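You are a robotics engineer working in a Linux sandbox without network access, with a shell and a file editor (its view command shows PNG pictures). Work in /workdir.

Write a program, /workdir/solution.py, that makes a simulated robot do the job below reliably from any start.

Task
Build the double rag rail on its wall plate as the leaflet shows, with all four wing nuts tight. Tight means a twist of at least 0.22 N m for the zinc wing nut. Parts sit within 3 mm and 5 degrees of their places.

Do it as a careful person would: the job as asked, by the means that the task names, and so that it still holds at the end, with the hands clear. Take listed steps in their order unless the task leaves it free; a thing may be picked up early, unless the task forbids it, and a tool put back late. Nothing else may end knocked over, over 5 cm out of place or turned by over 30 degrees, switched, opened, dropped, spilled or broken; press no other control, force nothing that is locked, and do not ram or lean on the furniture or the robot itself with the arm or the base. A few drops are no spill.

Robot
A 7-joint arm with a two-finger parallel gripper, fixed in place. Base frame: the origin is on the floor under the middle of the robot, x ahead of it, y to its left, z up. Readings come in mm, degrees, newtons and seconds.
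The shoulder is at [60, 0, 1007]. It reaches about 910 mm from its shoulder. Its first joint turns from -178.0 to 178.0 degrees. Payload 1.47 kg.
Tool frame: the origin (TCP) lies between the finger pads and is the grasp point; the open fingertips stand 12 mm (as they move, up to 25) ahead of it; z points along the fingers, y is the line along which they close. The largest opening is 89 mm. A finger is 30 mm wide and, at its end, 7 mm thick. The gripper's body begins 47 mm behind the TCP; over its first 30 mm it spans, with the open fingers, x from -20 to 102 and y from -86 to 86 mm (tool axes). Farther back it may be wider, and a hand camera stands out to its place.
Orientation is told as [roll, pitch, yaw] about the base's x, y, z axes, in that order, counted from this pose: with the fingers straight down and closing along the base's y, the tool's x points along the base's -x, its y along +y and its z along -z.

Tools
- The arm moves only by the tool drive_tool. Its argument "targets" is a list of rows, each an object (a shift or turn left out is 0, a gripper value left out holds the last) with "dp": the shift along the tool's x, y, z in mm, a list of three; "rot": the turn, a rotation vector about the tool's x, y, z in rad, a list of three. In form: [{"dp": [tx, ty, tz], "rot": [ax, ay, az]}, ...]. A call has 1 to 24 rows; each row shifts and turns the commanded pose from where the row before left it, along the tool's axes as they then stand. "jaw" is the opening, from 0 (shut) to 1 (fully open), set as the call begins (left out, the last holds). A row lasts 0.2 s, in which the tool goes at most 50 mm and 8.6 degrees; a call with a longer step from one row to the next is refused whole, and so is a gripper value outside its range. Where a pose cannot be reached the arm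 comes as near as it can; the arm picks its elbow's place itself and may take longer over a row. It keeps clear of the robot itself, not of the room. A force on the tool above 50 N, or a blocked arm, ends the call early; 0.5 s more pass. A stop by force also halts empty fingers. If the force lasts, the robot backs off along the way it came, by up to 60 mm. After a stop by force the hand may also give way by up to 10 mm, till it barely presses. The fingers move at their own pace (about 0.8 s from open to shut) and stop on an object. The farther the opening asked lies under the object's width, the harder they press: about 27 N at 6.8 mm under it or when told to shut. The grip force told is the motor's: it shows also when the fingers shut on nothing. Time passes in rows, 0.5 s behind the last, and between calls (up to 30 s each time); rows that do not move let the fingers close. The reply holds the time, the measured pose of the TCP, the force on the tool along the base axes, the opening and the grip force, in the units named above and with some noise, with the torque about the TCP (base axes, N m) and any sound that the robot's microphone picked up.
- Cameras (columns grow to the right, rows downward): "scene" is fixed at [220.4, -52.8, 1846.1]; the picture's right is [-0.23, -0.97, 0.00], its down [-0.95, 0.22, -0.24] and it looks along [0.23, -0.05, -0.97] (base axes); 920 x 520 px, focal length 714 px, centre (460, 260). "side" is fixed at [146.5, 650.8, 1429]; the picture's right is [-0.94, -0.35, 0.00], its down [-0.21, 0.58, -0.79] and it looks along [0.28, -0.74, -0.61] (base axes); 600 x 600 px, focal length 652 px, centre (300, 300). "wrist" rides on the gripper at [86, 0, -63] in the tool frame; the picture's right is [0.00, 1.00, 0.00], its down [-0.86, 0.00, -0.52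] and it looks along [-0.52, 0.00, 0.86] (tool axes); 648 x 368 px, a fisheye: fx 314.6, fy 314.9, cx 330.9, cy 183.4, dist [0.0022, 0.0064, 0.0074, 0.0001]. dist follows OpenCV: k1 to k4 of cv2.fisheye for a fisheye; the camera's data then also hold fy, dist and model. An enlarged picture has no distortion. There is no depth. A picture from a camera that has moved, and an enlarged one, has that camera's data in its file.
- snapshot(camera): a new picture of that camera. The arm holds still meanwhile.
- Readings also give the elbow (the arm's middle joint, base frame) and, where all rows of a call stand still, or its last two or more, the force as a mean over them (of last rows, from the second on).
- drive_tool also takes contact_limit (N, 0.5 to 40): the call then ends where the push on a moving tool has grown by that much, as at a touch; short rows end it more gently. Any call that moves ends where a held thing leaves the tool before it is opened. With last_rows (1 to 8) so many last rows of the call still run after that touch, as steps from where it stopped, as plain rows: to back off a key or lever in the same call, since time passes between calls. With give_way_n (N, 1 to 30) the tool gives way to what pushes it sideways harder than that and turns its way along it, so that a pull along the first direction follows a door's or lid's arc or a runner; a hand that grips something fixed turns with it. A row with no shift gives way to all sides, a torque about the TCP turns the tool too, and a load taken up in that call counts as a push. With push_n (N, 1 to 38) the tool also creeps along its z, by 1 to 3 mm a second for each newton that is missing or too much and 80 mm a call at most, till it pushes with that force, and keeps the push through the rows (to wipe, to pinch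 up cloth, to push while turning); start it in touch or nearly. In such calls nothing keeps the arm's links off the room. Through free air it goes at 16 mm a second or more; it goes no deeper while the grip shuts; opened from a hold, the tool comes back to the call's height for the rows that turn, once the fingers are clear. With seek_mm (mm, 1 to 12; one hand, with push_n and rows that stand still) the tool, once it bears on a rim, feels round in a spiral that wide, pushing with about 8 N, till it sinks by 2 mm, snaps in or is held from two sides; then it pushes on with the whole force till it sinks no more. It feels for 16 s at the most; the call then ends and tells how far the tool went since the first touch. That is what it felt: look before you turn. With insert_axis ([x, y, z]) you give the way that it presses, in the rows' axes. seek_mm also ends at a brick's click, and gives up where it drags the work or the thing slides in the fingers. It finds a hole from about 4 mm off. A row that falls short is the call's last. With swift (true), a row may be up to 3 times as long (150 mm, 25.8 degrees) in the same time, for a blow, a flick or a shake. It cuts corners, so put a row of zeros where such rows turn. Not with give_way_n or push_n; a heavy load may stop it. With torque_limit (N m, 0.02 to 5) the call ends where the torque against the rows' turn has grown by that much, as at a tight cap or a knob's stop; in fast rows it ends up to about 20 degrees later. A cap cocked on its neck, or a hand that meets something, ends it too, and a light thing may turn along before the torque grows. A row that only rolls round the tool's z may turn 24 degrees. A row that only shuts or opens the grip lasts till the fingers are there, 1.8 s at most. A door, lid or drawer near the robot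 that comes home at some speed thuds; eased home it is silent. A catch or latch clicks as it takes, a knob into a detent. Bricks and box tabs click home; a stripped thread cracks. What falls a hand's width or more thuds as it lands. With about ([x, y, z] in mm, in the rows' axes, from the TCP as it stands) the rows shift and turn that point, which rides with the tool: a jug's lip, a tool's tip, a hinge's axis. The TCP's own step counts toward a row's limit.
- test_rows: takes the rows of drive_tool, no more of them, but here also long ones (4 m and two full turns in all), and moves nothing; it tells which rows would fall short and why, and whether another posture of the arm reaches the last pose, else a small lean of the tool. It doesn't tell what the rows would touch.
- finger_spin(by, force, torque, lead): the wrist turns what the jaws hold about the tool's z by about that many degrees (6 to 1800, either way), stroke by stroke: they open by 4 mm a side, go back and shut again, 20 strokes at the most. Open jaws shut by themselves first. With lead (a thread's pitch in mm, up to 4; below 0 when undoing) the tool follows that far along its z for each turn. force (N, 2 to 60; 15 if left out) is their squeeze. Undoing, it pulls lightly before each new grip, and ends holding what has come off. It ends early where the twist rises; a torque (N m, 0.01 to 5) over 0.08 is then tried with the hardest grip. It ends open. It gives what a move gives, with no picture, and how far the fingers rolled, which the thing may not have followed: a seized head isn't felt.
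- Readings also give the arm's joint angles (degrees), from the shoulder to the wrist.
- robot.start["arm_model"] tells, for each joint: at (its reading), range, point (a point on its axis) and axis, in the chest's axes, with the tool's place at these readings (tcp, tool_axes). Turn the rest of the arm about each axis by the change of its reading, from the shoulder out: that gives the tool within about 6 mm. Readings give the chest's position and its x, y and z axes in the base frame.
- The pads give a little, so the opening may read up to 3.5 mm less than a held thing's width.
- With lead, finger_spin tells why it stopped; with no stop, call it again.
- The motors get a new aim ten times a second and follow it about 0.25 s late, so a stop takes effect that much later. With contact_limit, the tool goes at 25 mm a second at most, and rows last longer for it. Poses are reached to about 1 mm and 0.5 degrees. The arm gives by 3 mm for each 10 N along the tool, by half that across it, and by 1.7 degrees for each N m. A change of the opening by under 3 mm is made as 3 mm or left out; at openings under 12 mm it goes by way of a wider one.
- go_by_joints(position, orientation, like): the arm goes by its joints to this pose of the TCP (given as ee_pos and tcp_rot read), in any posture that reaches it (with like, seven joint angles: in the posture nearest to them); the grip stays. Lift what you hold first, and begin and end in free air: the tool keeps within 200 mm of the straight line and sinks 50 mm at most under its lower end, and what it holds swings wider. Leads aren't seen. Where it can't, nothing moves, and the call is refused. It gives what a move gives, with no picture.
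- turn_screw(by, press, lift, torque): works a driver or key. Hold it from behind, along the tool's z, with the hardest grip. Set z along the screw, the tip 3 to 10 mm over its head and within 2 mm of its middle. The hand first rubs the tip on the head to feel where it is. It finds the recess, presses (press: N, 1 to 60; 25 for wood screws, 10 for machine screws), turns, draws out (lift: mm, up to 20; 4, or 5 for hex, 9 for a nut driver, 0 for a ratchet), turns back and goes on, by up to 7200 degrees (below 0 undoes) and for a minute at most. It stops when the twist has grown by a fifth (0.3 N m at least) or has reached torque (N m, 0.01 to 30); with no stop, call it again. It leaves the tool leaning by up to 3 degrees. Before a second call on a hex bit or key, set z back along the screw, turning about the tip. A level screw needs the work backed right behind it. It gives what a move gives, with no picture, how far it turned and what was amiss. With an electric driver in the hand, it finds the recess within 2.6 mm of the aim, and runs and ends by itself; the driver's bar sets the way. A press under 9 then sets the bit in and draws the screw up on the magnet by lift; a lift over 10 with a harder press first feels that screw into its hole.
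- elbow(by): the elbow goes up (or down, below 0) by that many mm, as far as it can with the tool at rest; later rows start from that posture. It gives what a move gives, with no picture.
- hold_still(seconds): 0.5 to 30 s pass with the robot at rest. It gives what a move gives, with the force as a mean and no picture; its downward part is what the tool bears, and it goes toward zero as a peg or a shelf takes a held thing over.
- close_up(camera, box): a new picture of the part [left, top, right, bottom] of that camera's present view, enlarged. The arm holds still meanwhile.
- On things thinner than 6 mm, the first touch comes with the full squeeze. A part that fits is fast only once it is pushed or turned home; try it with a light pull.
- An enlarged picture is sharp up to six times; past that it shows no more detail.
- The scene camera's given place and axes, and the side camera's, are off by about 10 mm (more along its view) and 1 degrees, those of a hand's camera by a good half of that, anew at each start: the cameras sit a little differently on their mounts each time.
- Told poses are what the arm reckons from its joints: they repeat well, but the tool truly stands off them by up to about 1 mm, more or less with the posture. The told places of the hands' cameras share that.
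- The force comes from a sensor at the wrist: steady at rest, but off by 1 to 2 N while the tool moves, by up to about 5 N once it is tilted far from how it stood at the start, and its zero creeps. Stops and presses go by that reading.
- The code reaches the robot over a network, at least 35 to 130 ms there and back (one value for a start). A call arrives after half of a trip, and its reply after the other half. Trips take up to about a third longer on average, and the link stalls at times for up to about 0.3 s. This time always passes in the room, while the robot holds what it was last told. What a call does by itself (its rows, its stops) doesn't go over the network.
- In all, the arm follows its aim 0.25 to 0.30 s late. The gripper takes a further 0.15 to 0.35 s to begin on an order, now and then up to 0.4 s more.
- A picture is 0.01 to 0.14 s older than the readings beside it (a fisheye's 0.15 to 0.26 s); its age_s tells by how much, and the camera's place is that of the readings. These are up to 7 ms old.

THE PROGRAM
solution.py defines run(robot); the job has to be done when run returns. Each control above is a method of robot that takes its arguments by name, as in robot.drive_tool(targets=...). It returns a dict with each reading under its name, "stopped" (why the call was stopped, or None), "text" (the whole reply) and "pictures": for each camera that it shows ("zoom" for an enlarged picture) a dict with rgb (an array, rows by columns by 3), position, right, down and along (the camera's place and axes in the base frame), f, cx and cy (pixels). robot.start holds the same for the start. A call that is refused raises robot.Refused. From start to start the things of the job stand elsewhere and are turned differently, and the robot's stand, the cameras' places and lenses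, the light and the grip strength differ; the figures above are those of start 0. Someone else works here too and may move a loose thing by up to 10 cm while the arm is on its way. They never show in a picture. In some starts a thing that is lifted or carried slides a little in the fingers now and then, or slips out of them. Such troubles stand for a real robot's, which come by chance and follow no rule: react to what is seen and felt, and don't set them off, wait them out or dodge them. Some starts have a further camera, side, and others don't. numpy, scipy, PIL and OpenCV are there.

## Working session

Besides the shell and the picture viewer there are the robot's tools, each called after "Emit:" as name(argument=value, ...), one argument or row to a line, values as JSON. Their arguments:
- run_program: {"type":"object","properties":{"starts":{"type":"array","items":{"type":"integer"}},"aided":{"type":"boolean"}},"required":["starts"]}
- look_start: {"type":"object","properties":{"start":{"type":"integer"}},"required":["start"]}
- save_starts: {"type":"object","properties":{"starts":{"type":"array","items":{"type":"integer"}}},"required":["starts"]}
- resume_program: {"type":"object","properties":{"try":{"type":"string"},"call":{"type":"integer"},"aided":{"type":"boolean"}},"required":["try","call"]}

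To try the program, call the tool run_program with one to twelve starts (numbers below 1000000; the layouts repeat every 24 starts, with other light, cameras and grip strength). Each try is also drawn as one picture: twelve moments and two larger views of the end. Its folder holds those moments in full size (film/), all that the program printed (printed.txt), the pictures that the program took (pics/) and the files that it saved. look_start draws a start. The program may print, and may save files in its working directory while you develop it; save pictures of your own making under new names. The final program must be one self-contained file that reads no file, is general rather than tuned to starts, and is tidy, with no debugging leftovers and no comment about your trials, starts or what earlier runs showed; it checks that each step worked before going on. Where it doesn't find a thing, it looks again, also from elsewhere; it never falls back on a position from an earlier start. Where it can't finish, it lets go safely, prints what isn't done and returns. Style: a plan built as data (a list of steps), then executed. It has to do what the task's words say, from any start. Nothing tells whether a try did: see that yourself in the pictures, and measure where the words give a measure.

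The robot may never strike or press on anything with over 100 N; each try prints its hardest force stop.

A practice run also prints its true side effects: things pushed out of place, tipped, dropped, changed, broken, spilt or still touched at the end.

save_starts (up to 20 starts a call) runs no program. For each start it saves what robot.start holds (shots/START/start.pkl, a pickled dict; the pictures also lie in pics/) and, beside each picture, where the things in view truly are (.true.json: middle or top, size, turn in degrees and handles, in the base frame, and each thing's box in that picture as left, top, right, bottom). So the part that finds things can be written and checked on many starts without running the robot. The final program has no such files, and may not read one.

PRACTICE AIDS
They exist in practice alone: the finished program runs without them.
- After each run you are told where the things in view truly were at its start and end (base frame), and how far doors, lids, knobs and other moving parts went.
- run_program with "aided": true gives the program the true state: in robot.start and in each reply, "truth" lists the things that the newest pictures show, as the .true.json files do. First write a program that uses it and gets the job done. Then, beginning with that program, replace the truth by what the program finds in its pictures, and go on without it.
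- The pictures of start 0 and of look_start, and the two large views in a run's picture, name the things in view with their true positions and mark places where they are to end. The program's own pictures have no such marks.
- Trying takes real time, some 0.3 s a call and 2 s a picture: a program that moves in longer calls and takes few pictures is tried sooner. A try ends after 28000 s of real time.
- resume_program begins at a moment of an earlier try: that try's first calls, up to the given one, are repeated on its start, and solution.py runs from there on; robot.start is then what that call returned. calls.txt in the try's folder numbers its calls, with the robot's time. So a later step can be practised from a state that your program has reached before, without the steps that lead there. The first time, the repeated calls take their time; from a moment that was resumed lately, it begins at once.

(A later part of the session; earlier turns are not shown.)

Emit:
run_program(
  starts=[296,297,298,299,300,301,302,303,304,305,306,307],
)

```text
start 296: the program ran to its end; ended at 2083 s after 1437 calls; force stops 0; side effects: none; picture: runs/061_start296/film.png
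truly, at the start (base frame, mm): wall plate middle [510.0, -70.0, 791.0], turned -90.0 degrees; spacer block middle [539.0, 158.0, 759.0], turned 90.0 degrees; lower saddle middle [515.0, 202.0, 756.0], turned -90.0 degrees; upper clamp middle [613.0, 251.0, 747.0], turned -5.0 degrees; steel strap middle [378.0, 265.0, 760.0], turned -90.0 degrees; rail bar middle [398.0, -70.0, 760.0], turned -90.0 degrees; spacer block middle [515.0, -462.0, 756.0], turned -111.0 degrees; lower saddle middle [317.0, -334.0, 756.0], turned 87.0 degrees; upper clamp middle [337.0, -262.0, 756.0], turned 89.0 degrees; steel strap middle [378.0, -405.0, 760.0], turned -90.0 degrees; rail bar middle [340.0, -70.0, 760.0], turned -90.0 degrees; zinc wing nut middle [392.0, 324.0, 748.0], turned -168.0 degrees; zinc wing nut middle [285.0, 133.0, 748.0], turned 111.0 degrees; zinc wing nut middle [607.0, -12.0, 748.0], turned 111.0 degrees; zinc wing nut middle [524.0, -364.0, 757.0], turned -155.0 degrees; rail board middle [450.0, -70.0, 749.0], turned -90.0 degrees
truly, at the end (base frame, mm): wall plate middle [506.0, -69.0, 791.0], turned -90.0 degrees; spacer block middle [507.0, 41.0, 780.0], turned 90.0 degrees; lower saddle middle [507.0, -180.0, 797.0], turned -90.0 degrees; upper clamp middle [506.0, -180.0, 812.0], turned -90.0 degrees; steel strap middle [506.0, -180.0, 822.0], turned -90.0 degrees; rail bar middle [527.0, -70.0, 805.0], turned -90.0 degrees; spacer block middle [507.0, -180.0, 780.0], turned -90.0 degrees; lower saddle middle [507.0, 41.0, 797.0], turned 90.0 degrees; upper clamp middle [507.0, 40.0, 812.0], turned 90.0 degrees; steel strap middle [507.0, 40.0, 822.0], turned -90.0 degrees; rail bar middle [487.0, -69.0, 805.0], turned -90.0 degrees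; zinc wing nut middle [463.0, -179.0, 834.0], turned -15.0 degrees; zinc wing nut middle [549.0, -179.0, 834.0], turned -1.0 degrees; zinc wing nut middle [464.0, 41.0, 834.0], turned 8.0 degrees; zinc wing nut middle [550.0, 41.0, 834.0], turned -169.0 degrees; rag rail leaflet middle [745.0, -66.0, 873.0], turned -90.0 degrees
Could not screw on the near right wing nut: the fingers met something beside the wing nut.
The rag rail is built, and all four wing nuts are tight.

start 297: the program ran to its end; ended at 2126 s after 1412 calls; force stops 1, the hardest at 50 N; side effects: none; picture: runs/061_start297/film.png
truly, at the start (base frame, mm): wall plate middle [410.0, 382.0, 791.0], turned -45.0 degrees; spacer block middle [265.0, 534.0, 759.0], turned -45.0 degrees; lower saddle middle [117.0, 404.0, 756.0], turned 145.0 degrees; upper clamp middle [147.0, 661.0, 755.0], turned -156.0 degrees; steel strap middle [80.0, 525.0, 760.0], turned -45.0 degrees; rail bar middle [331.0, 303.0, 760.0], turned -45.0 degrees; spacer block middle [713.0, 158.0, 759.0], turned 38.0 degrees; lower saddle middle [492.0, 182.0, 756.0], turned 134.0 degrees; upper clamp middle [606.0, 193.0, 756.0], turned -45.0 degrees; steel strap middle [554.0, 52.0, 760.0], turned -45.0 degrees; rail bar middle [290.0, 262.0, 760.0], turned -45.0 degrees; zinc wing nut middle [14.0, 545.0, 748.0], turned 129.0 degrees; zinc wing nut middle [78.0, 592.0, 748.0], turned 25.0 degrees; zinc wing nut middle [634.0, 68.0, 748.0], turned -162.0 degrees; zinc wing nut middle [537.0, 124.0, 757.0], turned -172.0 degrees; rail board middle [368.0, 339.0, 749.0], turned -45.0 degrees
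truly, at the end (base frame, mm): wall plate middle [408.0, 379.0, 791.0], turned -45.0 degrees; spacer block middle [486.0, 302.0, 780.0], turned -45.0 degrees; lower saddle middle [486.0, 302.0, 797.0], turned 134.0 degrees; upper clamp middle [486.0, 301.0, 812.0], turned 134.0 degrees; steel strap middle [486.0, 301.0, 822.0], turned -46.0 degrees; rail bar middle [423.0, 393.0, 805.0], turned -45.0 degrees; spacer block middle [332.0, 458.0, 780.0], turned 135.0 degrees; lower saddle middle [331.0, 458.0, 797.0], turned 135.0 degrees; upper clamp middle [332.0, 457.0, 812.0], turned -46.0 degrees; steel strap middle [332.0, 458.0, 822.0], turned -45.0 degrees; rail bar middle [395.0, 366.0, 805.0], turned -45.0 degrees; zinc wing nut middle [455.0, 271.0, 834.0], turned 37.0 degrees; zinc wing nut middle [362.0, 488.0, 834.0], turned 64.0 degrees; zinc wing nut middle [516.0, 331.0, 834.0], turned -140.0 degrees; zinc wing nut middle [301.0, 427.0, 834.0], turned -109.0 degrees; rail board middle [368.0, 339.0, 749.0], turned -45.0 degrees
Could not screw on the near right wing nut: the arm did not get through: stopped in row 16: the arm was blocked (arm near the robot's body); the commanded pose is now the measured one.
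The rag rail is built, and all four wing nuts are tight.

start 298: the program ran to its end; ended at 2016 s after 1390 calls; force stops 0; side effects: none; picture: runs/061_start298/film.png
truly, at the start (base frame, mm): wall plate middle [465.0, 396.0, 791.0], turned 138.0 degrees; spacer block middle [167.0, 630.0, 759.0], turned -141.0 degrees; lower saddle middle [287.0, 683.0, 756.0], turned 13.0 degrees; upper clamp middle [146.0, 487.0, 756.0], turned -35.0 degrees; steel strap middle [113.0, 555.0, 760.0], turned -45.0 degrees; rail bar middle [269.0, 250.0, 751.0], turned 134.0 degrees; spacer block middle [740.0, 142.0, 753.0], turned 166.0 degrees; lower saddle middle [593.0, 264.0, 756.0], turned -45.0 degrees; upper clamp middle [606.0, 214.0, 756.0], turned 136.0 degrees; steel strap middle [584.0, 79.0, 760.0], turned -45.0 degrees; rail bar middle [321.0, 290.0, 760.0], turned -45.0 degrees; zinc wing nut middle [357.0, 343.0, 757.0], turned -17.0 degrees; zinc wing nut middle [50.0, 566.0, 748.0], turned -147.0 degrees; zinc wing nut middle [404.0, 304.0, 757.0], turned -7.0 degrees; zinc wing nut middle [500.0, 51.0, 750.0], turned 132.0 degrees
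truly, at the end (base frame, mm): wall plate middle [465.0, 395.0, 791.0], turned 138.0 degrees; spacer block middle [384.0, 469.0, 780.0], turned 137.0 degrees; lower saddle middle [547.0, 321.0, 797.0], turned -42.0 degrees; upper clamp middle [547.0, 320.0, 812.0], turned -42.0 degrees; steel strap middle [385.0, 470.0, 822.0], turned -43.0 degrees; rail bar middle [452.0, 380.0, 805.0], turned -42.0 degrees; spacer block middle [547.0, 321.0, 780.0], turned -43.0 degrees; lower saddle middle [384.0, 468.0, 797.0], turned -42.0 degrees; upper clamp middle [384.0, 469.0, 812.0], turned 137.0 degrees; steel strap middle [547.0, 321.0, 822.0], turned -43.0 degrees; rail bar middle [479.0, 409.0, 805.0], turned 138.0 degrees; zinc wing nut middle [413.0, 501.0, 834.0], turned -117.0 degrees; zinc wing nut middle [575.0, 352.0, 834.0], turned 36.0 degrees; zinc wing nut middle [355.0, 437.0, 834.0], turned -113.0 degrees; zinc wing nut middle [517.0, 289.0, 834.0], turned 42.0 degrees; rail board middle [400.0, 367.0, 749.0], turned -45.0 degrees
Could not screw on the far left wing nut: the wing nut turned in the fingers.
The rag rail is built, and all four wing nuts are tight.

start 299: the program ran to its end; ended at 2099 s after 1443 calls; force stops 0; side effects: none; picture: runs/061_start299/film.png
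truly, at the start (base frame, mm): wall plate middle [556.0, 303.0, 791.0], turned -45.0 degrees; spacer block middle [425.0, 441.0, 759.0], turned -50.0 degrees; lower saddle middle [419.0, 529.0, 756.0], turned -36.0 degrees; upper clamp middle [352.0, 639.0, 753.0], turned 104.0 degrees; steel strap middle [227.0, 450.0, 760.0], turned -45.0 degrees; rail bar middle [441.0, 260.0, 760.0], turned 136.0 degrees; spacer block middle [739.0, 75.0, 759.0], turned -45.0 degrees; lower saddle middle [584.0, 54.0, 756.0], turned -14.0 degrees; upper clamp middle [695.0, 142.0, 756.0], turned -17.0 degrees; steel strap middle [697.0, -28.0, 760.0], turned -45.0 degrees; rail bar middle [435.0, 184.0, 760.0], turned -45.0 degrees; zinc wing nut middle [149.0, 401.0, 748.0], turned -72.0 degrees; zinc wing nut middle [256.0, 324.0, 756.0], turned 81.0 degrees; zinc wing nut middle [834.0, 163.0, 748.0], turned 118.0 degrees; zinc wing nut middle [490.0, 63.0, 748.0], turned 45.0 degrees; rail board middle [513.0, 261.0, 749.0], turned -45.0 degrees
truly, at the end (base frame, mm): wall plate middle [554.0, 302.0, 791.0], turned -46.0 degrees; spacer block middle [630.0, 223.0, 780.0], turned -46.0 degrees; lower saddle middle [478.0, 382.0, 797.0], turned -46.0 degrees; upper clamp middle [631.0, 222.0, 812.0], turned -46.0 degrees; steel strap middle [479.0, 382.0, 822.0], turned -47.0 degrees; rail bar middle [569.0, 316.0, 805.0], turned 134.0 degrees; spacer block middle [479.0, 382.0, 780.0], turned -47.0 degrees; lower saddle middle [631.0, 222.0, 797.0], turned -46.0 degrees; upper clamp middle [479.0, 381.0, 812.0], turned -46.0 degrees; steel strap middle [631.0, 222.0, 822.0], turned -47.0 degrees; rail bar middle [540.0, 288.0, 805.0], turned -46.0 degrees; zinc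 wing nut middle [509.0, 411.0, 834.0], turned 54.0 degrees; zinc wing nut middle [447.0, 352.0, 834.0], turned 55.0 degrees; zinc wing nut middle [599.0, 193.0, 834.0], turned -170.0 degrees; zinc wing nut middle [661.0, 252.0, 834.0], turned 20.0 degrees; rail board middle [513.0, 262.0, 749.0], turned -46.0 degrees
Could not put on the right upper clamp: the upper clamp slipped out of the fingers.
The rag rail is built, and all four wing nuts are tight.

start 300: the program ran to its end; ended at 2199 s after 1412 calls; force stops 0; side effects: none; picture: runs/061_start300/film.png
truly, at the start (base frame, mm): wall plate middle [545.0, 230.0, 791.0], turned -45.0 degrees; spacer block middle [401.0, 383.0, 759.0], turned -45.0 degrees; lower saddle middle [280.0, 296.0, 756.0], turned 39.0 degrees; upper clamp middle [360.0, 509.0, 756.0], turned -26.0 degrees; steel strap middle [215.0, 375.0, 760.0], turned -45.0 degrees; rail bar middle [466.0, 151.0, 760.0], turned -45.0 degrees; spacer block middle [824.0, -7.0, 759.0], turned 47.0 degrees; lower saddle middle [721.0, 118.0, 756.0], turned -25.0 degrees; upper clamp middle [740.0, 41.0, 756.0], turned -45.0 degrees; steel strap middle [687.0, -101.0, 760.0], turned -45.0 degrees; rail bar middle [424.0, 110.0, 760.0], turned -45.0 degrees; zinc wing nut middle [206.0, 446.0, 748.0], turned 60.0 degrees; zinc wing nut middle [270.0, 508.0, 748.0], turned -169.0 degrees; zinc wing nut middle [663.0, -11.0, 757.0], turned -75.0 degrees; zinc wing nut middle [581.0, -115.0, 748.0], turned 6.0 degrees
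truly, at the end (base frame, mm): wall plate middle [544.0, 230.0, 791.0], turned -45.0 degrees; spacer block middle [621.0, 153.0, 780.0], turned -45.0 degrees; lower saddle middle [622.0, 152.0, 797.0], turned -46.0 degrees; upper clamp middle [468.0, 308.0, 812.0], turned -46.0 degrees; steel strap middle [622.0, 152.0, 822.0], turned -46.0 degrees; rail bar middle [530.0, 216.0, 805.0], turned -45.0 degrees; spacer block middle [467.0, 308.0, 780.0], turned 134.0 degrees; lower saddle middle [467.0, 308.0, 797.0], turned -45.0 degrees; upper clamp middle [622.0, 152.0, 812.0], turned -46.0 degrees; steel strap middle [468.0, 308.0, 822.0], turned -46.0 degrees; rail bar middle [559.0, 244.0, 805.0], turned -45.0 degrees; zinc wing nut middle [497.0, 339.0, 834.0], turned 23.0 degrees; zinc wing nut middle [590.0, 122.0, 834.0], turned 25.0 degrees; zinc wing nut middle [436.0, 278.0, 834.0], turned -139.0 degrees; zinc wing nut middle [652.0, 182.0, 834.0], turned 19.0 degrees; rail board middle [503.0, 188.0, 749.0], turned -45.0 degrees
The rag rail is built, and all four wing nuts are tight.

start 301: the program ran to its end; ended at 2853 s after 1844 calls; force stops 0; side effects: none; picture: runs/061_start301/film.png
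truly, at the start (base frame, mm): wall plate middle [510.0, -70.0, 791.0], turned -90.0 degrees; spacer block middle [515.0, 140.0, 759.0], turned -90.0 degrees; lower saddle middle [437.0, 214.0, 756.0], turned 78.0 degrees; upper clamp middle [301.0, 171.0, 756.0], turned 131.0 degrees; steel strap middle [378.0, 265.0, 760.0], turned -90.0 degrees; rail bar middle [291.0, -45.0, 756.0], turned 84.0 degrees; spacer block middle [549.0, -450.0, 758.0], turned 75.0 degrees; lower saddle middle [515.0, -280.0, 756.0], turned -90.0 degrees; upper clamp middle [515.0, -342.0, 756.0], turned -90.0 degrees; steel strap middle [378.0, -405.0, 760.0], turned -90.0 degrees; rail bar middle [340.0, -70.0, 760.0], turned -90.0 degrees; zinc wing nut middle [602.0, 171.0, 748.0], turned -103.0 degrees; zinc wing nut middle [411.0, 16.0, 757.0], turned 58.0 degrees; zinc wing nut middle [335.0, -363.0, 757.0], turned -167.0 degrees; zinc wing nut middle [357.0, -460.0, 748.0], turned 169.0 degrees
truly, at the end (base frame, mm): wall plate middle [508.0, -70.0, 791.0], turned -91.0 degrees; spacer block middle [511.0, 40.0, 780.0], turned -91.0 degrees; lower saddle middle [506.0, -180.0, 797.0], turned 89.0 degrees; upper clamp middle [511.0, 39.0, 812.0], turned 90.0 degrees; steel strap middle [507.0, -180.0, 822.0], turned -91.0 degrees; rail bar middle [529.0, -71.0, 805.0], turned 89.0 degrees; spacer block middle [507.0, -180.0, 780.0], turned 89.0 degrees; lower saddle middle [511.0, 39.0, 797.0], turned -91.0 degrees; upper clamp middle [506.0, -180.0, 812.0], turned -91.0 degrees; steel strap middle [511.0, 39.0, 822.0], turned -90.0 degrees; rail bar middle [489.0, -69.0, 805.0], turned -91.0 degrees; zinc wing nut middle [549.0, -181.0, 834.0], turned -11.0 degrees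; zinc wing nut middle [553.0, 39.0, 834.0], turned 3.0 degrees; zinc wing nut middle [467.0, 40.0, 834.0], turned 8.0 degrees; zinc wing nut middle [463.0, -180.0, 834.0], turned 165.0 degrees; rail board middle [450.0, -70.0, 749.0], turned -90.0 degrees
Could not put on the right upper clamp: the upper clamp slipped out of the fingers.
Could not screw on the far left wing nut: the wing nut slipped out of the fingers.
Could not screw on the far right wing nut: the arm did not get through: stopped in row 4: the held thing left the tool; the commanded pose is now the measured one.
The rag rail is built, and all four wing nuts are tight.

start 302: the program ran to its end; ended at 1879 s after 1286 calls; force stops 0; side effects: none; picture: runs/061_start302/film.png
truly, at the start (base frame, mm): wall plate middle [445.0, 344.0, 791.0], turned -47.0 degrees; spacer block middle [244.0, 647.0, 759.0], turned -37.0 degrees; lower saddle middle [313.0, 621.0, 755.0], turned -26.0 degrees; upper clamp middle [151.0, 605.0, 753.0], turned -137.0 degrees; steel strap middle [119.0, 497.0, 760.0], turned -47.0 degrees; rail bar middle [364.0, 267.0, 760.0], turned -47.0 degrees; spacer block middle [692.0, 40.0, 757.0], turned -139.0 degrees; lower saddle middle [600.0, 174.0, 756.0], turned 131.0 degrees; upper clamp middle [636.0, 150.0, 756.0], turned -47.0 degrees; steel strap middle [580.0, 10.0, 760.0], turned -47.0 degrees; rail bar middle [322.0, 227.0, 760.0], turned -47.0 degrees; zinc wing nut middle [151.0, 404.0, 757.0], turned 75.0 degrees; zinc wing nut middle [115.0, 375.0, 748.0], turned -38.0 degrees; zinc wing nut middle [447.0, 103.0, 757.0], turned 120.0 degrees; zinc wing nut middle [433.0, 63.0, 757.0], turned 151.0 degrees
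truly, at the end (base frame, mm): wall plate middle [444.0, 343.0, 791.0], turned -47.0 degrees; spacer block middle [520.0, 263.0, 780.0], turned -47.0 degrees; lower saddle middle [518.0, 263.0, 797.0], turned -47.0 degrees; upper clamp middle [519.0, 262.0, 812.0], turned 132.0 degrees; steel strap middle [370.0, 424.0, 822.0], turned -47.0 degrees; rail bar middle [459.0, 357.0, 805.0], turned -47.0 degrees; spacer block middle [370.0, 424.0, 780.0], turned -47.0 degrees; lower saddle middle [369.0, 424.0, 797.0], turned 133.0 degrees; upper clamp middle [370.0, 424.0, 812.0], turned -47.0 degrees; steel strap middle [520.0, 263.0, 822.0], turned -47.0 degrees; rail bar middle [429.0, 330.0, 805.0], turned -47.0 degrees; zinc wing nut middle [401.0, 453.0, 834.0], turned 54.0 degrees; zinc wing nut middle [550.0, 292.0, 834.0], turned 39.0 degrees; zinc wing nut middle [487.0, 234.0, 834.0], turned -145.0 degrees; zinc wing nut middle [338.0, 395.0, 834.0], turned -117.0 degrees; rag rail leaflet middle [630.0, 510.0, 873.0], turned -50.0 degrees
The rag rail is built, and all four wing nuts are tight.

start 303: the program ran to its end; ended at 2213 s after 1486 calls; force stops 0; side effects: none; picture: runs/061_start303/film.png
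truly, at the start (base frame, mm): wall plate middle [552.0, 240.0, 791.0], turned -45.0 degrees; spacer block middle [404.0, 373.0, 759.0], turned -56.0 degrees; lower saddle middle [400.0, 472.0, 756.0], turned -25.0 degrees; upper clamp middle [351.0, 554.0, 756.0], turned -52.0 degrees; steel strap middle [221.0, 384.0, 760.0], turned -45.0 degrees; rail bar middle [472.0, 161.0, 760.0], turned -45.0 degrees; spacer block middle [853.0, -16.0, 756.0], turned -22.0 degrees; lower saddle middle [636.0, -30.0, 756.0], turned -138.0 degrees; upper clamp middle [749.0, 22.0, 756.0], turned -180.0 degrees; steel strap middle [695.0, -90.0, 760.0], turned -45.0 degrees; rail bar middle [431.0, 120.0, 760.0], turned -45.0 degrees; zinc wing nut middle [258.0, 488.0, 748.0], turned 32.0 degrees; zinc wing nut middle [224.0, 308.0, 757.0], turned 52.0 degrees; zinc wing nut middle [457.0, 29.0, 748.0], turned -28.0 degrees; zinc wing nut middle [588.0, -111.0, 748.0], turned -121.0 degrees; rail board middle [509.0, 198.0, 749.0], turned -45.0 degrees
truly, at the end (base frame, mm): wall plate middle [551.0, 239.0, 791.0], turned -45.0 degrees; spacer block middle [475.0, 318.0, 780.0], turned -45.0 degrees; lower saddle middle [629.0, 161.0, 797.0], turned -45.0 degrees; upper clamp middle [474.0, 318.0, 812.0], turned -45.0 degrees; steel strap middle [474.0, 318.0, 822.0], turned -45.0 degrees; rail bar middle [565.0, 254.0, 805.0], turned -45.0 degrees; spacer block middle [629.0, 162.0, 780.0], turned -45.0 degrees; lower saddle middle [474.0, 318.0, 797.0], turned -45.0 degrees; upper clamp middle [629.0, 161.0, 812.0], turned 135.0 degrees; steel strap middle [629.0, 161.0, 822.0], turned -46.0 degrees; rail bar middle [537.0, 225.0, 805.0], turned -45.0 degrees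; zinc wing nut middle [598.0, 131.0, 834.0], turned 18.0 degrees; zinc wing nut middle [443.0, 287.0, 834.0], turned 50.0 degrees; zinc wing nut middle [505.0, 348.0, 834.0], turned -132.0 degrees; zinc wing nut middle [659.0, 191.0, 834.0], turned 24.0 degrees; rail board middle [509.0, 198.0, 749.0], turned -45.0 degrees
The rag rail is built, and all four wing nuts are tight.

start 304: the program ran to its end; ended at 2007 s after 1422 calls; force stops 0; side effects: none; picture: runs/061_start304/film.png
truly, at the start (base frame, mm): wall plate middle [411.0, 363.0, 791.0], turned -46.0 degrees; spacer block middle [268.0, 517.0, 759.0], turned -46.0 degrees; lower saddle middle [283.0, 605.0, 756.0], turned -48.0 degrees; upper clamp middle [195.0, 681.0, 756.0], turned 104.0 degrees; steel strap middle [83.0, 511.0, 760.0], turned -46.0 degrees; rail bar middle [321.0, 293.0, 760.0], turned -47.0 degrees; spacer block middle [666.0, 159.0, 759.0], turned -49.0 degrees; lower saddle middle [562.0, 216.0, 756.0], turned -46.0 degrees; upper clamp middle [605.0, 172.0, 756.0], turned -46.0 degrees; steel strap middle [551.0, 31.0, 760.0], turned -46.0 degrees; rail bar middle [290.0, 244.0, 760.0], turned -46.0 degrees; zinc wing nut middle [-11.0, 487.0, 748.0], turned -37.0 degrees; zinc wing nut middle [100.0, 472.0, 757.0], turned -148.0 degrees; zinc wing nut middle [472.0, 114.0, 757.0], turned 29.0 degrees; zinc wing nut middle [459.0, 51.0, 757.0], turned -70.0 degrees; rail board middle [369.0, 321.0, 749.0], turned -46.0 degrees
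truly, at the end (base frame, mm): wall plate middle [411.0, 363.0, 791.0], turned -46.0 degrees; spacer block middle [488.0, 284.0, 780.0], turned -46.0 degrees; lower saddle middle [487.0, 284.0, 797.0], turned -46.0 degrees; upper clamp middle [488.0, 283.0, 812.0], turned 134.0 degrees; steel strap middle [336.0, 443.0, 822.0], turned -46.0 degrees; rail bar middle [426.0, 377.0, 805.0], turned -46.0 degrees; spacer block middle [336.0, 443.0, 780.0], turned -46.0 degrees; lower saddle middle [335.0, 442.0, 797.0], turned -46.0 degrees; upper clamp middle [335.0, 443.0, 812.0], turned -46.0 degrees; steel strap middle [488.0, 283.0, 822.0], turned -46.0 degrees; rail bar middle [397.0, 349.0, 805.0], turned -46.0 degrees; zinc wing nut middle [518.0, 313.0, 834.0], turned 44.0 degrees; zinc wing nut middle [456.0, 254.0, 834.0], turned 44.0 degrees; zinc wing nut middle [304.0, 412.0, 834.0], turned -119.0 degrees; zinc wing nut middle [366.0, 472.0, 834.0], turned 65.0 degrees; rail board middle [369.0, 321.0, 749.0], turned -46.0 degrees
Could not screw on the far left wing nut: the wing nut does not catch the thread.
Could not screw on the near right wing nut: the wing nut has rolled.
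The rag rail is built, and all four wing nuts are tight.

start 305: the program ran to its end; ended at 1779 s after 1272 calls; force stops 0; side effects: none; picture: runs/061_start305/film.png
truly, at the start (base frame, mm): wall plate middle [534.0, -150.0, 791.0], turned 93.0 degrees; spacer block middle [515.0, 61.0, 759.0], turned -91.0 degrees; lower saddle middle [516.0, 123.0, 756.0], turned -91.0 degrees; upper clamp middle [599.0, 219.0, 756.0], turned 37.0 degrees; steel strap middle [380.0, 188.0, 760.0], turned -91.0 degrees; rail bar middle [395.0, -147.0, 760.0], turned -91.0 degrees; spacer block middle [568.0, -528.0, 759.0], turned -11.0 degrees; lower saddle middle [510.0, -359.0, 756.0], turned -91.0 degrees; upper clamp middle [352.0, -413.0, 756.0], turned -104.0 degrees; steel strap middle [371.0, -482.0, 760.0], turned -91.0 degrees; rail bar middle [347.0, -211.0, 760.0], turned 84.0 degrees; zinc wing nut middle [364.0, 103.0, 757.0], turned 124.0 degrees; zinc wing nut middle [290.0, -47.0, 748.0], turned -88.0 degrees; zinc wing nut middle [399.0, -543.0, 748.0], turned 109.0 degrees; zinc wing nut middle [409.0, -330.0, 757.0], turned -121.0 degrees; rail board middle [447.0, -148.0, 749.0], turned -91.0 degrees
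truly, at the end (base frame, mm): wall plate middle [533.0, -150.0, 791.0], turned 93.0 degrees; spacer block middle [538.0, -260.0, 780.0], turned -88.0 degrees; lower saddle middle [538.0, -260.0, 797.0], turned -88.0 degrees; upper clamp middle [529.0, -40.0, 812.0], turned 92.0 degrees; steel strap middle [529.0, -40.0, 822.0], turned -87.0 degrees; rail bar middle [513.0, -151.0, 805.0], turned -87.0 degrees; spacer block middle [528.0, -40.0, 780.0], turned 93.0 degrees; lower saddle middle [528.0, -41.0, 797.0], turned -88.0 degrees; upper clamp middle [538.0, -261.0, 812.0], turned -88.0 degrees; steel strap middle [538.0, -261.0, 822.0], turned -88.0 degrees; rail bar middle [554.0, -149.0, 805.0], turned 93.0 degrees; zinc wing nut middle [485.0, -42.0, 834.0], turned 10.0 degrees; zinc wing nut middle [494.0, -262.0, 834.0], turned 154.0 degrees; zinc wing nut middle [580.0, -258.0, 834.0], turned 158.0 degrees; zinc wing nut middle [571.0, -39.0, 834.0], turned 5.0 degrees; rag rail leaflet middle [774.0, -135.0, 873.0], turned -87.0 degrees
The rag rail is built, and all four wing nuts are tight.

start 306: the program ran to its end; ended at 1960 s after 1317 calls; force stops 0; side effects: none; picture: runs/061_start306/film.png
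truly, at the start (base frame, mm): wall plate middle [456.0, -194.0, 791.0], turned -93.0 degrees; spacer block middle [480.0, 56.0, 759.0], turned -91.0 degrees; lower saddle middle [482.0, 118.0, 756.0], turned -91.0 degrees; upper clamp middle [472.0, 192.0, 756.0], turned 52.0 degrees; steel strap middle [347.0, 184.0, 760.0], turned -91.0 degrees; rail bar middle [358.0, -151.0, 760.0], turned -91.0 degrees; spacer block middle [502.0, -533.0, 759.0], turned -60.0 degrees; lower saddle middle [460.0, -383.0, 756.0], turned -88.0 degrees; upper clamp middle [469.0, -426.0, 756.0], turned -91.0 degrees; steel strap middle [330.0, -486.0, 760.0], turned -91.0 degrees; rail bar middle [297.0, -119.0, 760.0], turned -93.0 degrees; zinc wing nut middle [259.0, 104.0, 748.0], turned 84.0 degrees; zinc wing nut middle [479.0, 0.0, 757.0], turned -3.0 degrees; zinc wing nut middle [240.0, -331.0, 748.0], turned 96.0 degrees; zinc wing nut middle [249.0, -422.0, 750.0], turned 61.0 degrees
truly, at the end (base frame, mm): wall plate middle [454.0, -192.0, 791.0], turned -93.0 degrees; spacer block middle [448.0, -302.0, 780.0], turned -94.0 degrees; lower saddle middle [448.0, -302.0, 797.0], turned -93.0 degrees; upper clamp middle [448.0, -301.0, 812.0], turned 87.0 degrees; steel strap middle [448.0, -302.0, 822.0], turned -93.0 degrees; rail bar middle [434.0, -191.0, 805.0], turned -93.0 degrees; spacer block middle [460.0, -82.0, 780.0], turned -93.0 degrees; lower saddle middle [461.0, -82.0, 797.0], turned -94.0 degrees; upper clamp middle [461.0, -83.0, 812.0], turned -93.0 degrees; steel strap middle [461.0, -83.0, 822.0], turned -93.0 degrees; rail bar middle [474.0, -193.0, 805.0], turned -93.0 degrees; zinc wing nut middle [490.0, -304.0, 834.0], turned 152.0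 degrees; zinc wing nut middle [503.0, -85.0, 834.0], turned -3.0 degrees; zinc wing nut middle [404.0, -299.0, 834.0], turned -35.0 degrees; zinc wing nut middle [417.0, -79.0, 834.0], turned 85.0 degrees; rail board middle [410.0, -153.0, 749.0], turned -91.0 degrees
The rag rail is built, and all four wing nuts are tight.

start 307: the program ran to its end; ended at 2225 s after 1520 calls; force stops 0; side effects: none; picture: runs/061_start307/film.png
truly, at the start (base frame, mm): wall plate middle [516.0, 276.0, 791.0], turned -45.0 degrees; spacer block middle [384.0, 524.0, 759.0], turned 106.0 degrees; lower saddle middle [279.0, 582.0, 755.0], turned 49.0 degrees; upper clamp middle [262.0, 375.0, 756.0], turned 81.0 degrees; steel strap middle [186.0, 419.0, 760.0], turned -45.0 degrees; rail bar middle [437.0, 197.0, 760.0], turned -45.0 degrees; spacer block middle [846.0, 49.0, 757.0], turned 37.0 degrees; lower saddle middle [701.0, 161.0, 756.0], turned 142.0 degrees; upper clamp middle [712.0, 87.0, 756.0], turned -45.0 degrees; steel strap middle [660.0, -54.0, 760.0], turned -45.0 degrees; rail bar middle [396.0, 156.0, 760.0], turned -45.0 degrees; zinc wing nut middle [374.0, 112.0, 748.0], turned -104.0 degrees; zinc wing nut middle [185.0, 334.0, 757.0], turned -19.0 degrees; zinc wing nut middle [644.0, 16.0, 757.0], turned -35.0 degrees; zinc wing nut middle [733.0, 52.0, 757.0], turned 24.0 degrees; rail board middle [474.0, 233.0, 749.0], turned -45.0 degrees
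truly, at the end (base frame, mm): wall plate middle [514.0, 275.0, 791.0], turned -46.0 degrees; spacer block middle [591.0, 197.0, 780.0], turned 134.0 degrees; lower saddle middle [591.0, 196.0, 797.0], turned -46.0 degrees; upper clamp middle [437.0, 354.0, 812.0], turned 135.0 degrees; steel strap middle [591.0, 197.0, 822.0], turned -45.0 degrees; rail bar middle [529.0, 289.0, 805.0], turned -46.0 degrees; spacer block middle [438.0, 354.0, 780.0], turned 134.0 degrees; lower saddle middle [438.0, 354.0, 797.0], turned 134.0 degrees; upper clamp middle [591.0, 196.0, 812.0], turned -45.0 degrees; steel strap middle [438.0, 354.0, 822.0], turned -45.0 degrees; rail bar middle [500.0, 261.0, 805.0], turned -46.0 degrees; zinc wing nut middle [621.0, 226.0, 834.0], turned 27.0 degrees; zinc wing nut middle [406.0, 324.0, 834.0], turned 49.0 degrees; zinc wing nut middle [560.0, 166.0, 834.0], turned -157.0 degrees; zinc wing nut middle [468.0, 384.0, 834.0], turned -131.0 degrees; rail board middle [474.0, 233.0, 749.0], turned -45.0 degrees
Could not put on the left upper clamp: the fingers missed the upper clamp.
The rag rail is built, and all four wing nuts are tight.
```

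```bash
cd /workdir && cmp solution.py tmp/final_v4.py && echo same && ls && ls -d runs/* 2>/dev/null | tail -20; cat tmp/meas.py | head -80
```

```text
same
__pycache__
log.txt
mk.sh
mkd.sh
mkf.sh
mkr.sh
pics
runs
shots
solution.py
src
src_bak1
src_bak2
src_bak3
src_bak4
src_bak5
src_bak6
src_bak7
start0
tmp
runs/053_start283
runs/054_start283
runs/055_start283
runs/056_start283
runs/057_start283
runs/058_start283
runs/059_start283
runs/060_start283
runs/061_start296
runs/061_start297
runs/061_start298
runs/061_start299
runs/061_start300
runs/061_start301
runs/061_start302
runs/061_start303
runs/061_start304
runs/061_start305
runs/061_start306
runs/061_start307
import numpy as np, sys
# start: plate (x,y,yaw); then blocks/bars/nuts as x,y,z,yaw, in the order told
D=open(sys.argv[1]).read().strip().split('\n')
for line in D:
    name,rest=line.split(':'); rows=[[float(v) for v in r.split()] for r in rest.split(';')]
    px,py,pyaw=rows[0]; a=np.radians(pyaw); R=np.array([[np.cos(a),np.sin(a)],[-np.sin(a),np.cos(a)]])
    worst=0; wa=0; seen=set()
    for x,y,z,*yaw in rows[1:]:
        l=R@[x-px,y-py]
        goal={805:(0,20),834:(110,43)}.get(int(z),(110,0)); g=np.copysign(goal,l)+0.0
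        seen.add((z,*g)); worst=max(worst,np.linalg.norm(l-g))
        if yaw: wa=max(wa,abs((yaw[0]-pyaw+90)%180-90))
    print(name,'places filled',len(seen),'worst mm',round(worst,1),'worst deg',wa)
```

```bash
cd /workdir && ls runs/061_start297 runs/061_start297/film && cat runs/061_start297/printed.txt | tail -30; grep -n -i -E "force|stop|block" runs/061_start297/calls.txt | head -40; for s in 296 297 298 299 300 301 302 303 304 305 306 307; do echo "== $s"; cat runs/061_start$s/printed.txt | cut -c1-200 | tail -8; done; ls -ld --time-style=full-iso runs/060_start283 runs/061_* runs/051_* | head -40
```

```text
runs/061_start297:
calls.txt
film
film.png
pics
printed.txt
solution.py

runs/061_start297/film:
00_0s.png
01_50s.png
02_101s.png
03_212s.png
04_327s.png
05_502s.png
06_687s.png
07_846s.png
08_1063s.png
09_1457s.png
10_1796s.png
11_2126s.png
Could not screw on the near right wing nut: the arm did not get through: stopped in row 16: the arm was blocked (arm near the robot's body); the commanded pose is now the measured one.
The rag rail is built, and all four wing nuts are tight.
== 296
Could not screw on the near right wing nut: the fingers met something beside the wing nut.
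The rag rail is built, and all four wing nuts are tight.
== 297
Could not screw on the near right wing nut: the arm did not get through: stopped in row 16: the arm was blocked (arm near the robot's body); the commanded pose is now the measured one.
The rag rail is built, and all four wing nuts are tight.
== 298
Could not screw on the far left wing nut: the wing nut turned in the fingers.
The rag rail is built, and all four wing nuts are tight.
== 299
Could not put on the right upper clamp: the upper clamp slipped out of the fingers.
The rag rail is built, and all four wing nuts are tight.
== 300
The rag rail is built, and all four wing nuts are tight.
== 301
Could not put on the right upper clamp: the upper clamp slipped out of the fingers.
Could not screw on the far left wing nut: the wing nut slipped out of the fingers.
Could not screw on the far right wing nut: the arm did not get through: stopped in row 4: the held thing left the tool; the commanded pose is now the measured one.
The rag rail is built, and all four wing nuts are tight.
== 302
The rag rail is built, and all four wing nuts are tight.
== 303
The rag rail is built, and all four wing nuts are tight.
== 304
Could not screw on the far left wing nut: the wing nut does not catch the thread.
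Could not screw on the near right wing nut: the wing nut has rolled.
The rag rail is built, and all four wing nuts are tight.
== 305
The rag rail is built, and all four wing nuts are tight.
== 306
The rag rail is built, and all four wing nuts are tight.
== 307
Could not put on the left upper clamp: the fingers missed the upper clamp.
The rag rail is built, and all four wing nuts are tight.
drwxr-xr-x 4 agent agent 4096 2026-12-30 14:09:39.987737518 +0000 runs/051_start272
drwxr-xr-x 4 agent agent 4096 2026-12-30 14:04:05.023721505 +0000 runs/051_start273
drwxr-xr-x 4 agent agent 4096 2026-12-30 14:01:12.807713272 +0000 runs/051_start274
drwxr-xr-x 4 agent agent 4096 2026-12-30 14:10:53.795741047 +0000 runs/051_start275
drwxr-xr-x 4 agent agent 4096 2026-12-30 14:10:07.132808734 +0000 runs/051_start276
drwxr-xr-x 4 agent agent 4096 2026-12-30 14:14:52.639752465 +0000 runs/051_start277
drwxr-xr-x 4 agent agent 4096 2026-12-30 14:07:32.035731401 +0000 runs/051_start278
drwxr-xr-x 4 agent agent 4096 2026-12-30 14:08:07.871733115 +0000 runs/051_start279
drwxr-xr-x 4 agent agent 4096 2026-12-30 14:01:36.347714397 +0000 runs/051_start280
drwxr-xr-x 4 agent agent 4096 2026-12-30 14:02:21.691716565 +0000 runs/051_start281
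drwxr-xr-x 4 agent agent 4096 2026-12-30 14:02:03.743715707 +0000 runs/051_start282
drwxr-xr-x 4 agent agent 4096 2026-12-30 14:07:27.059731163 +0000 runs/051_start283
drwxr-xr-x 3 agent agent 4096 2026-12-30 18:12:20.392433597 +0000 runs/060_start283
drwxr-xr-x 4 agent agent 4096 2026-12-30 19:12:28.452606085 +0000 runs/061_start296
drwxr-xr-x 4 agent agent 4096 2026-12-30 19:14:16.760611263 +0000 runs/061_start297
drwxr-xr-x 4 agent agent 4096 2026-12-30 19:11:05.336602111 +0000 runs/061_start298
drwxr-xr-x 4 agent agent 4096 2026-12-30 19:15:34.968615002 +0000 runs/061_start299
drwxr-xr-x 4 agent agent 4096 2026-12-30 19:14:37.560612257 +0000 runs/061_start300
drwxr-xr-x 4 agent agent 4096 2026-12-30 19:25:31.068643499 +0000 runs/061_start301
drwxr-xr-x 4 agent agent 4096 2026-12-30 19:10:18.400599868 +0000 runs/061_start302
drwxr-xr-x 4 agent agent 4096 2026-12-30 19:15:34.144614962 +0000 runs/061_start303
drwxr-xr-x 4 agent agent 4096 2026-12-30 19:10:50.136601385 +0000 runs/061_start304
drwxr-xr-x 4 agent agent 4096 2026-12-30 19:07:41.356592360 +0000 runs/061_start305
drwxr-xr-x 4 agent agent 4096 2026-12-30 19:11:14.360602543 +0000 runs/061_start306
drwxr-xr-x 4 agent agent 4096 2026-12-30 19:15:58.668616135 +0000 runs/061_start307
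```

```bash
cd /workdir && cat tmp/tl.py | head -40; tail -5 log.txt
```

```text
import sys,json,glob
d=glob.glob(f'/workdir/runs/{sys.argv[1]}*')[0]; a,b=int(sys.argv[2]),int(sys.argv[3])
L=[l.split() for l in open(d+'/calls.txt')]
pics=sorted(glob.glob(d+'/pics/*_zoom.json'),key=lambda f:int(f.split('/')[-1].split('_')[0]))
t=0;k=0;out=''
for n,tt,_,name in L:
    dt=float(tt)-t;t=float(tt);n=int(n)
    if name=='close_up':
        j=json.load(open(pics[k])); tag=pics[k].split('/')[-1][:-10]; k+=1
        s=f"P{tag}@{[round(v) for v in j['position']]}".replace(' ','')+f" c{n} t{t:.0f}\n"
    else: s={'drive_tool':'d%.1f '%dt,'hold_still':'h ','test_rows':'T '}.get(name,name+' ')
    if a<=n<=b: out+=s
print(out)
```

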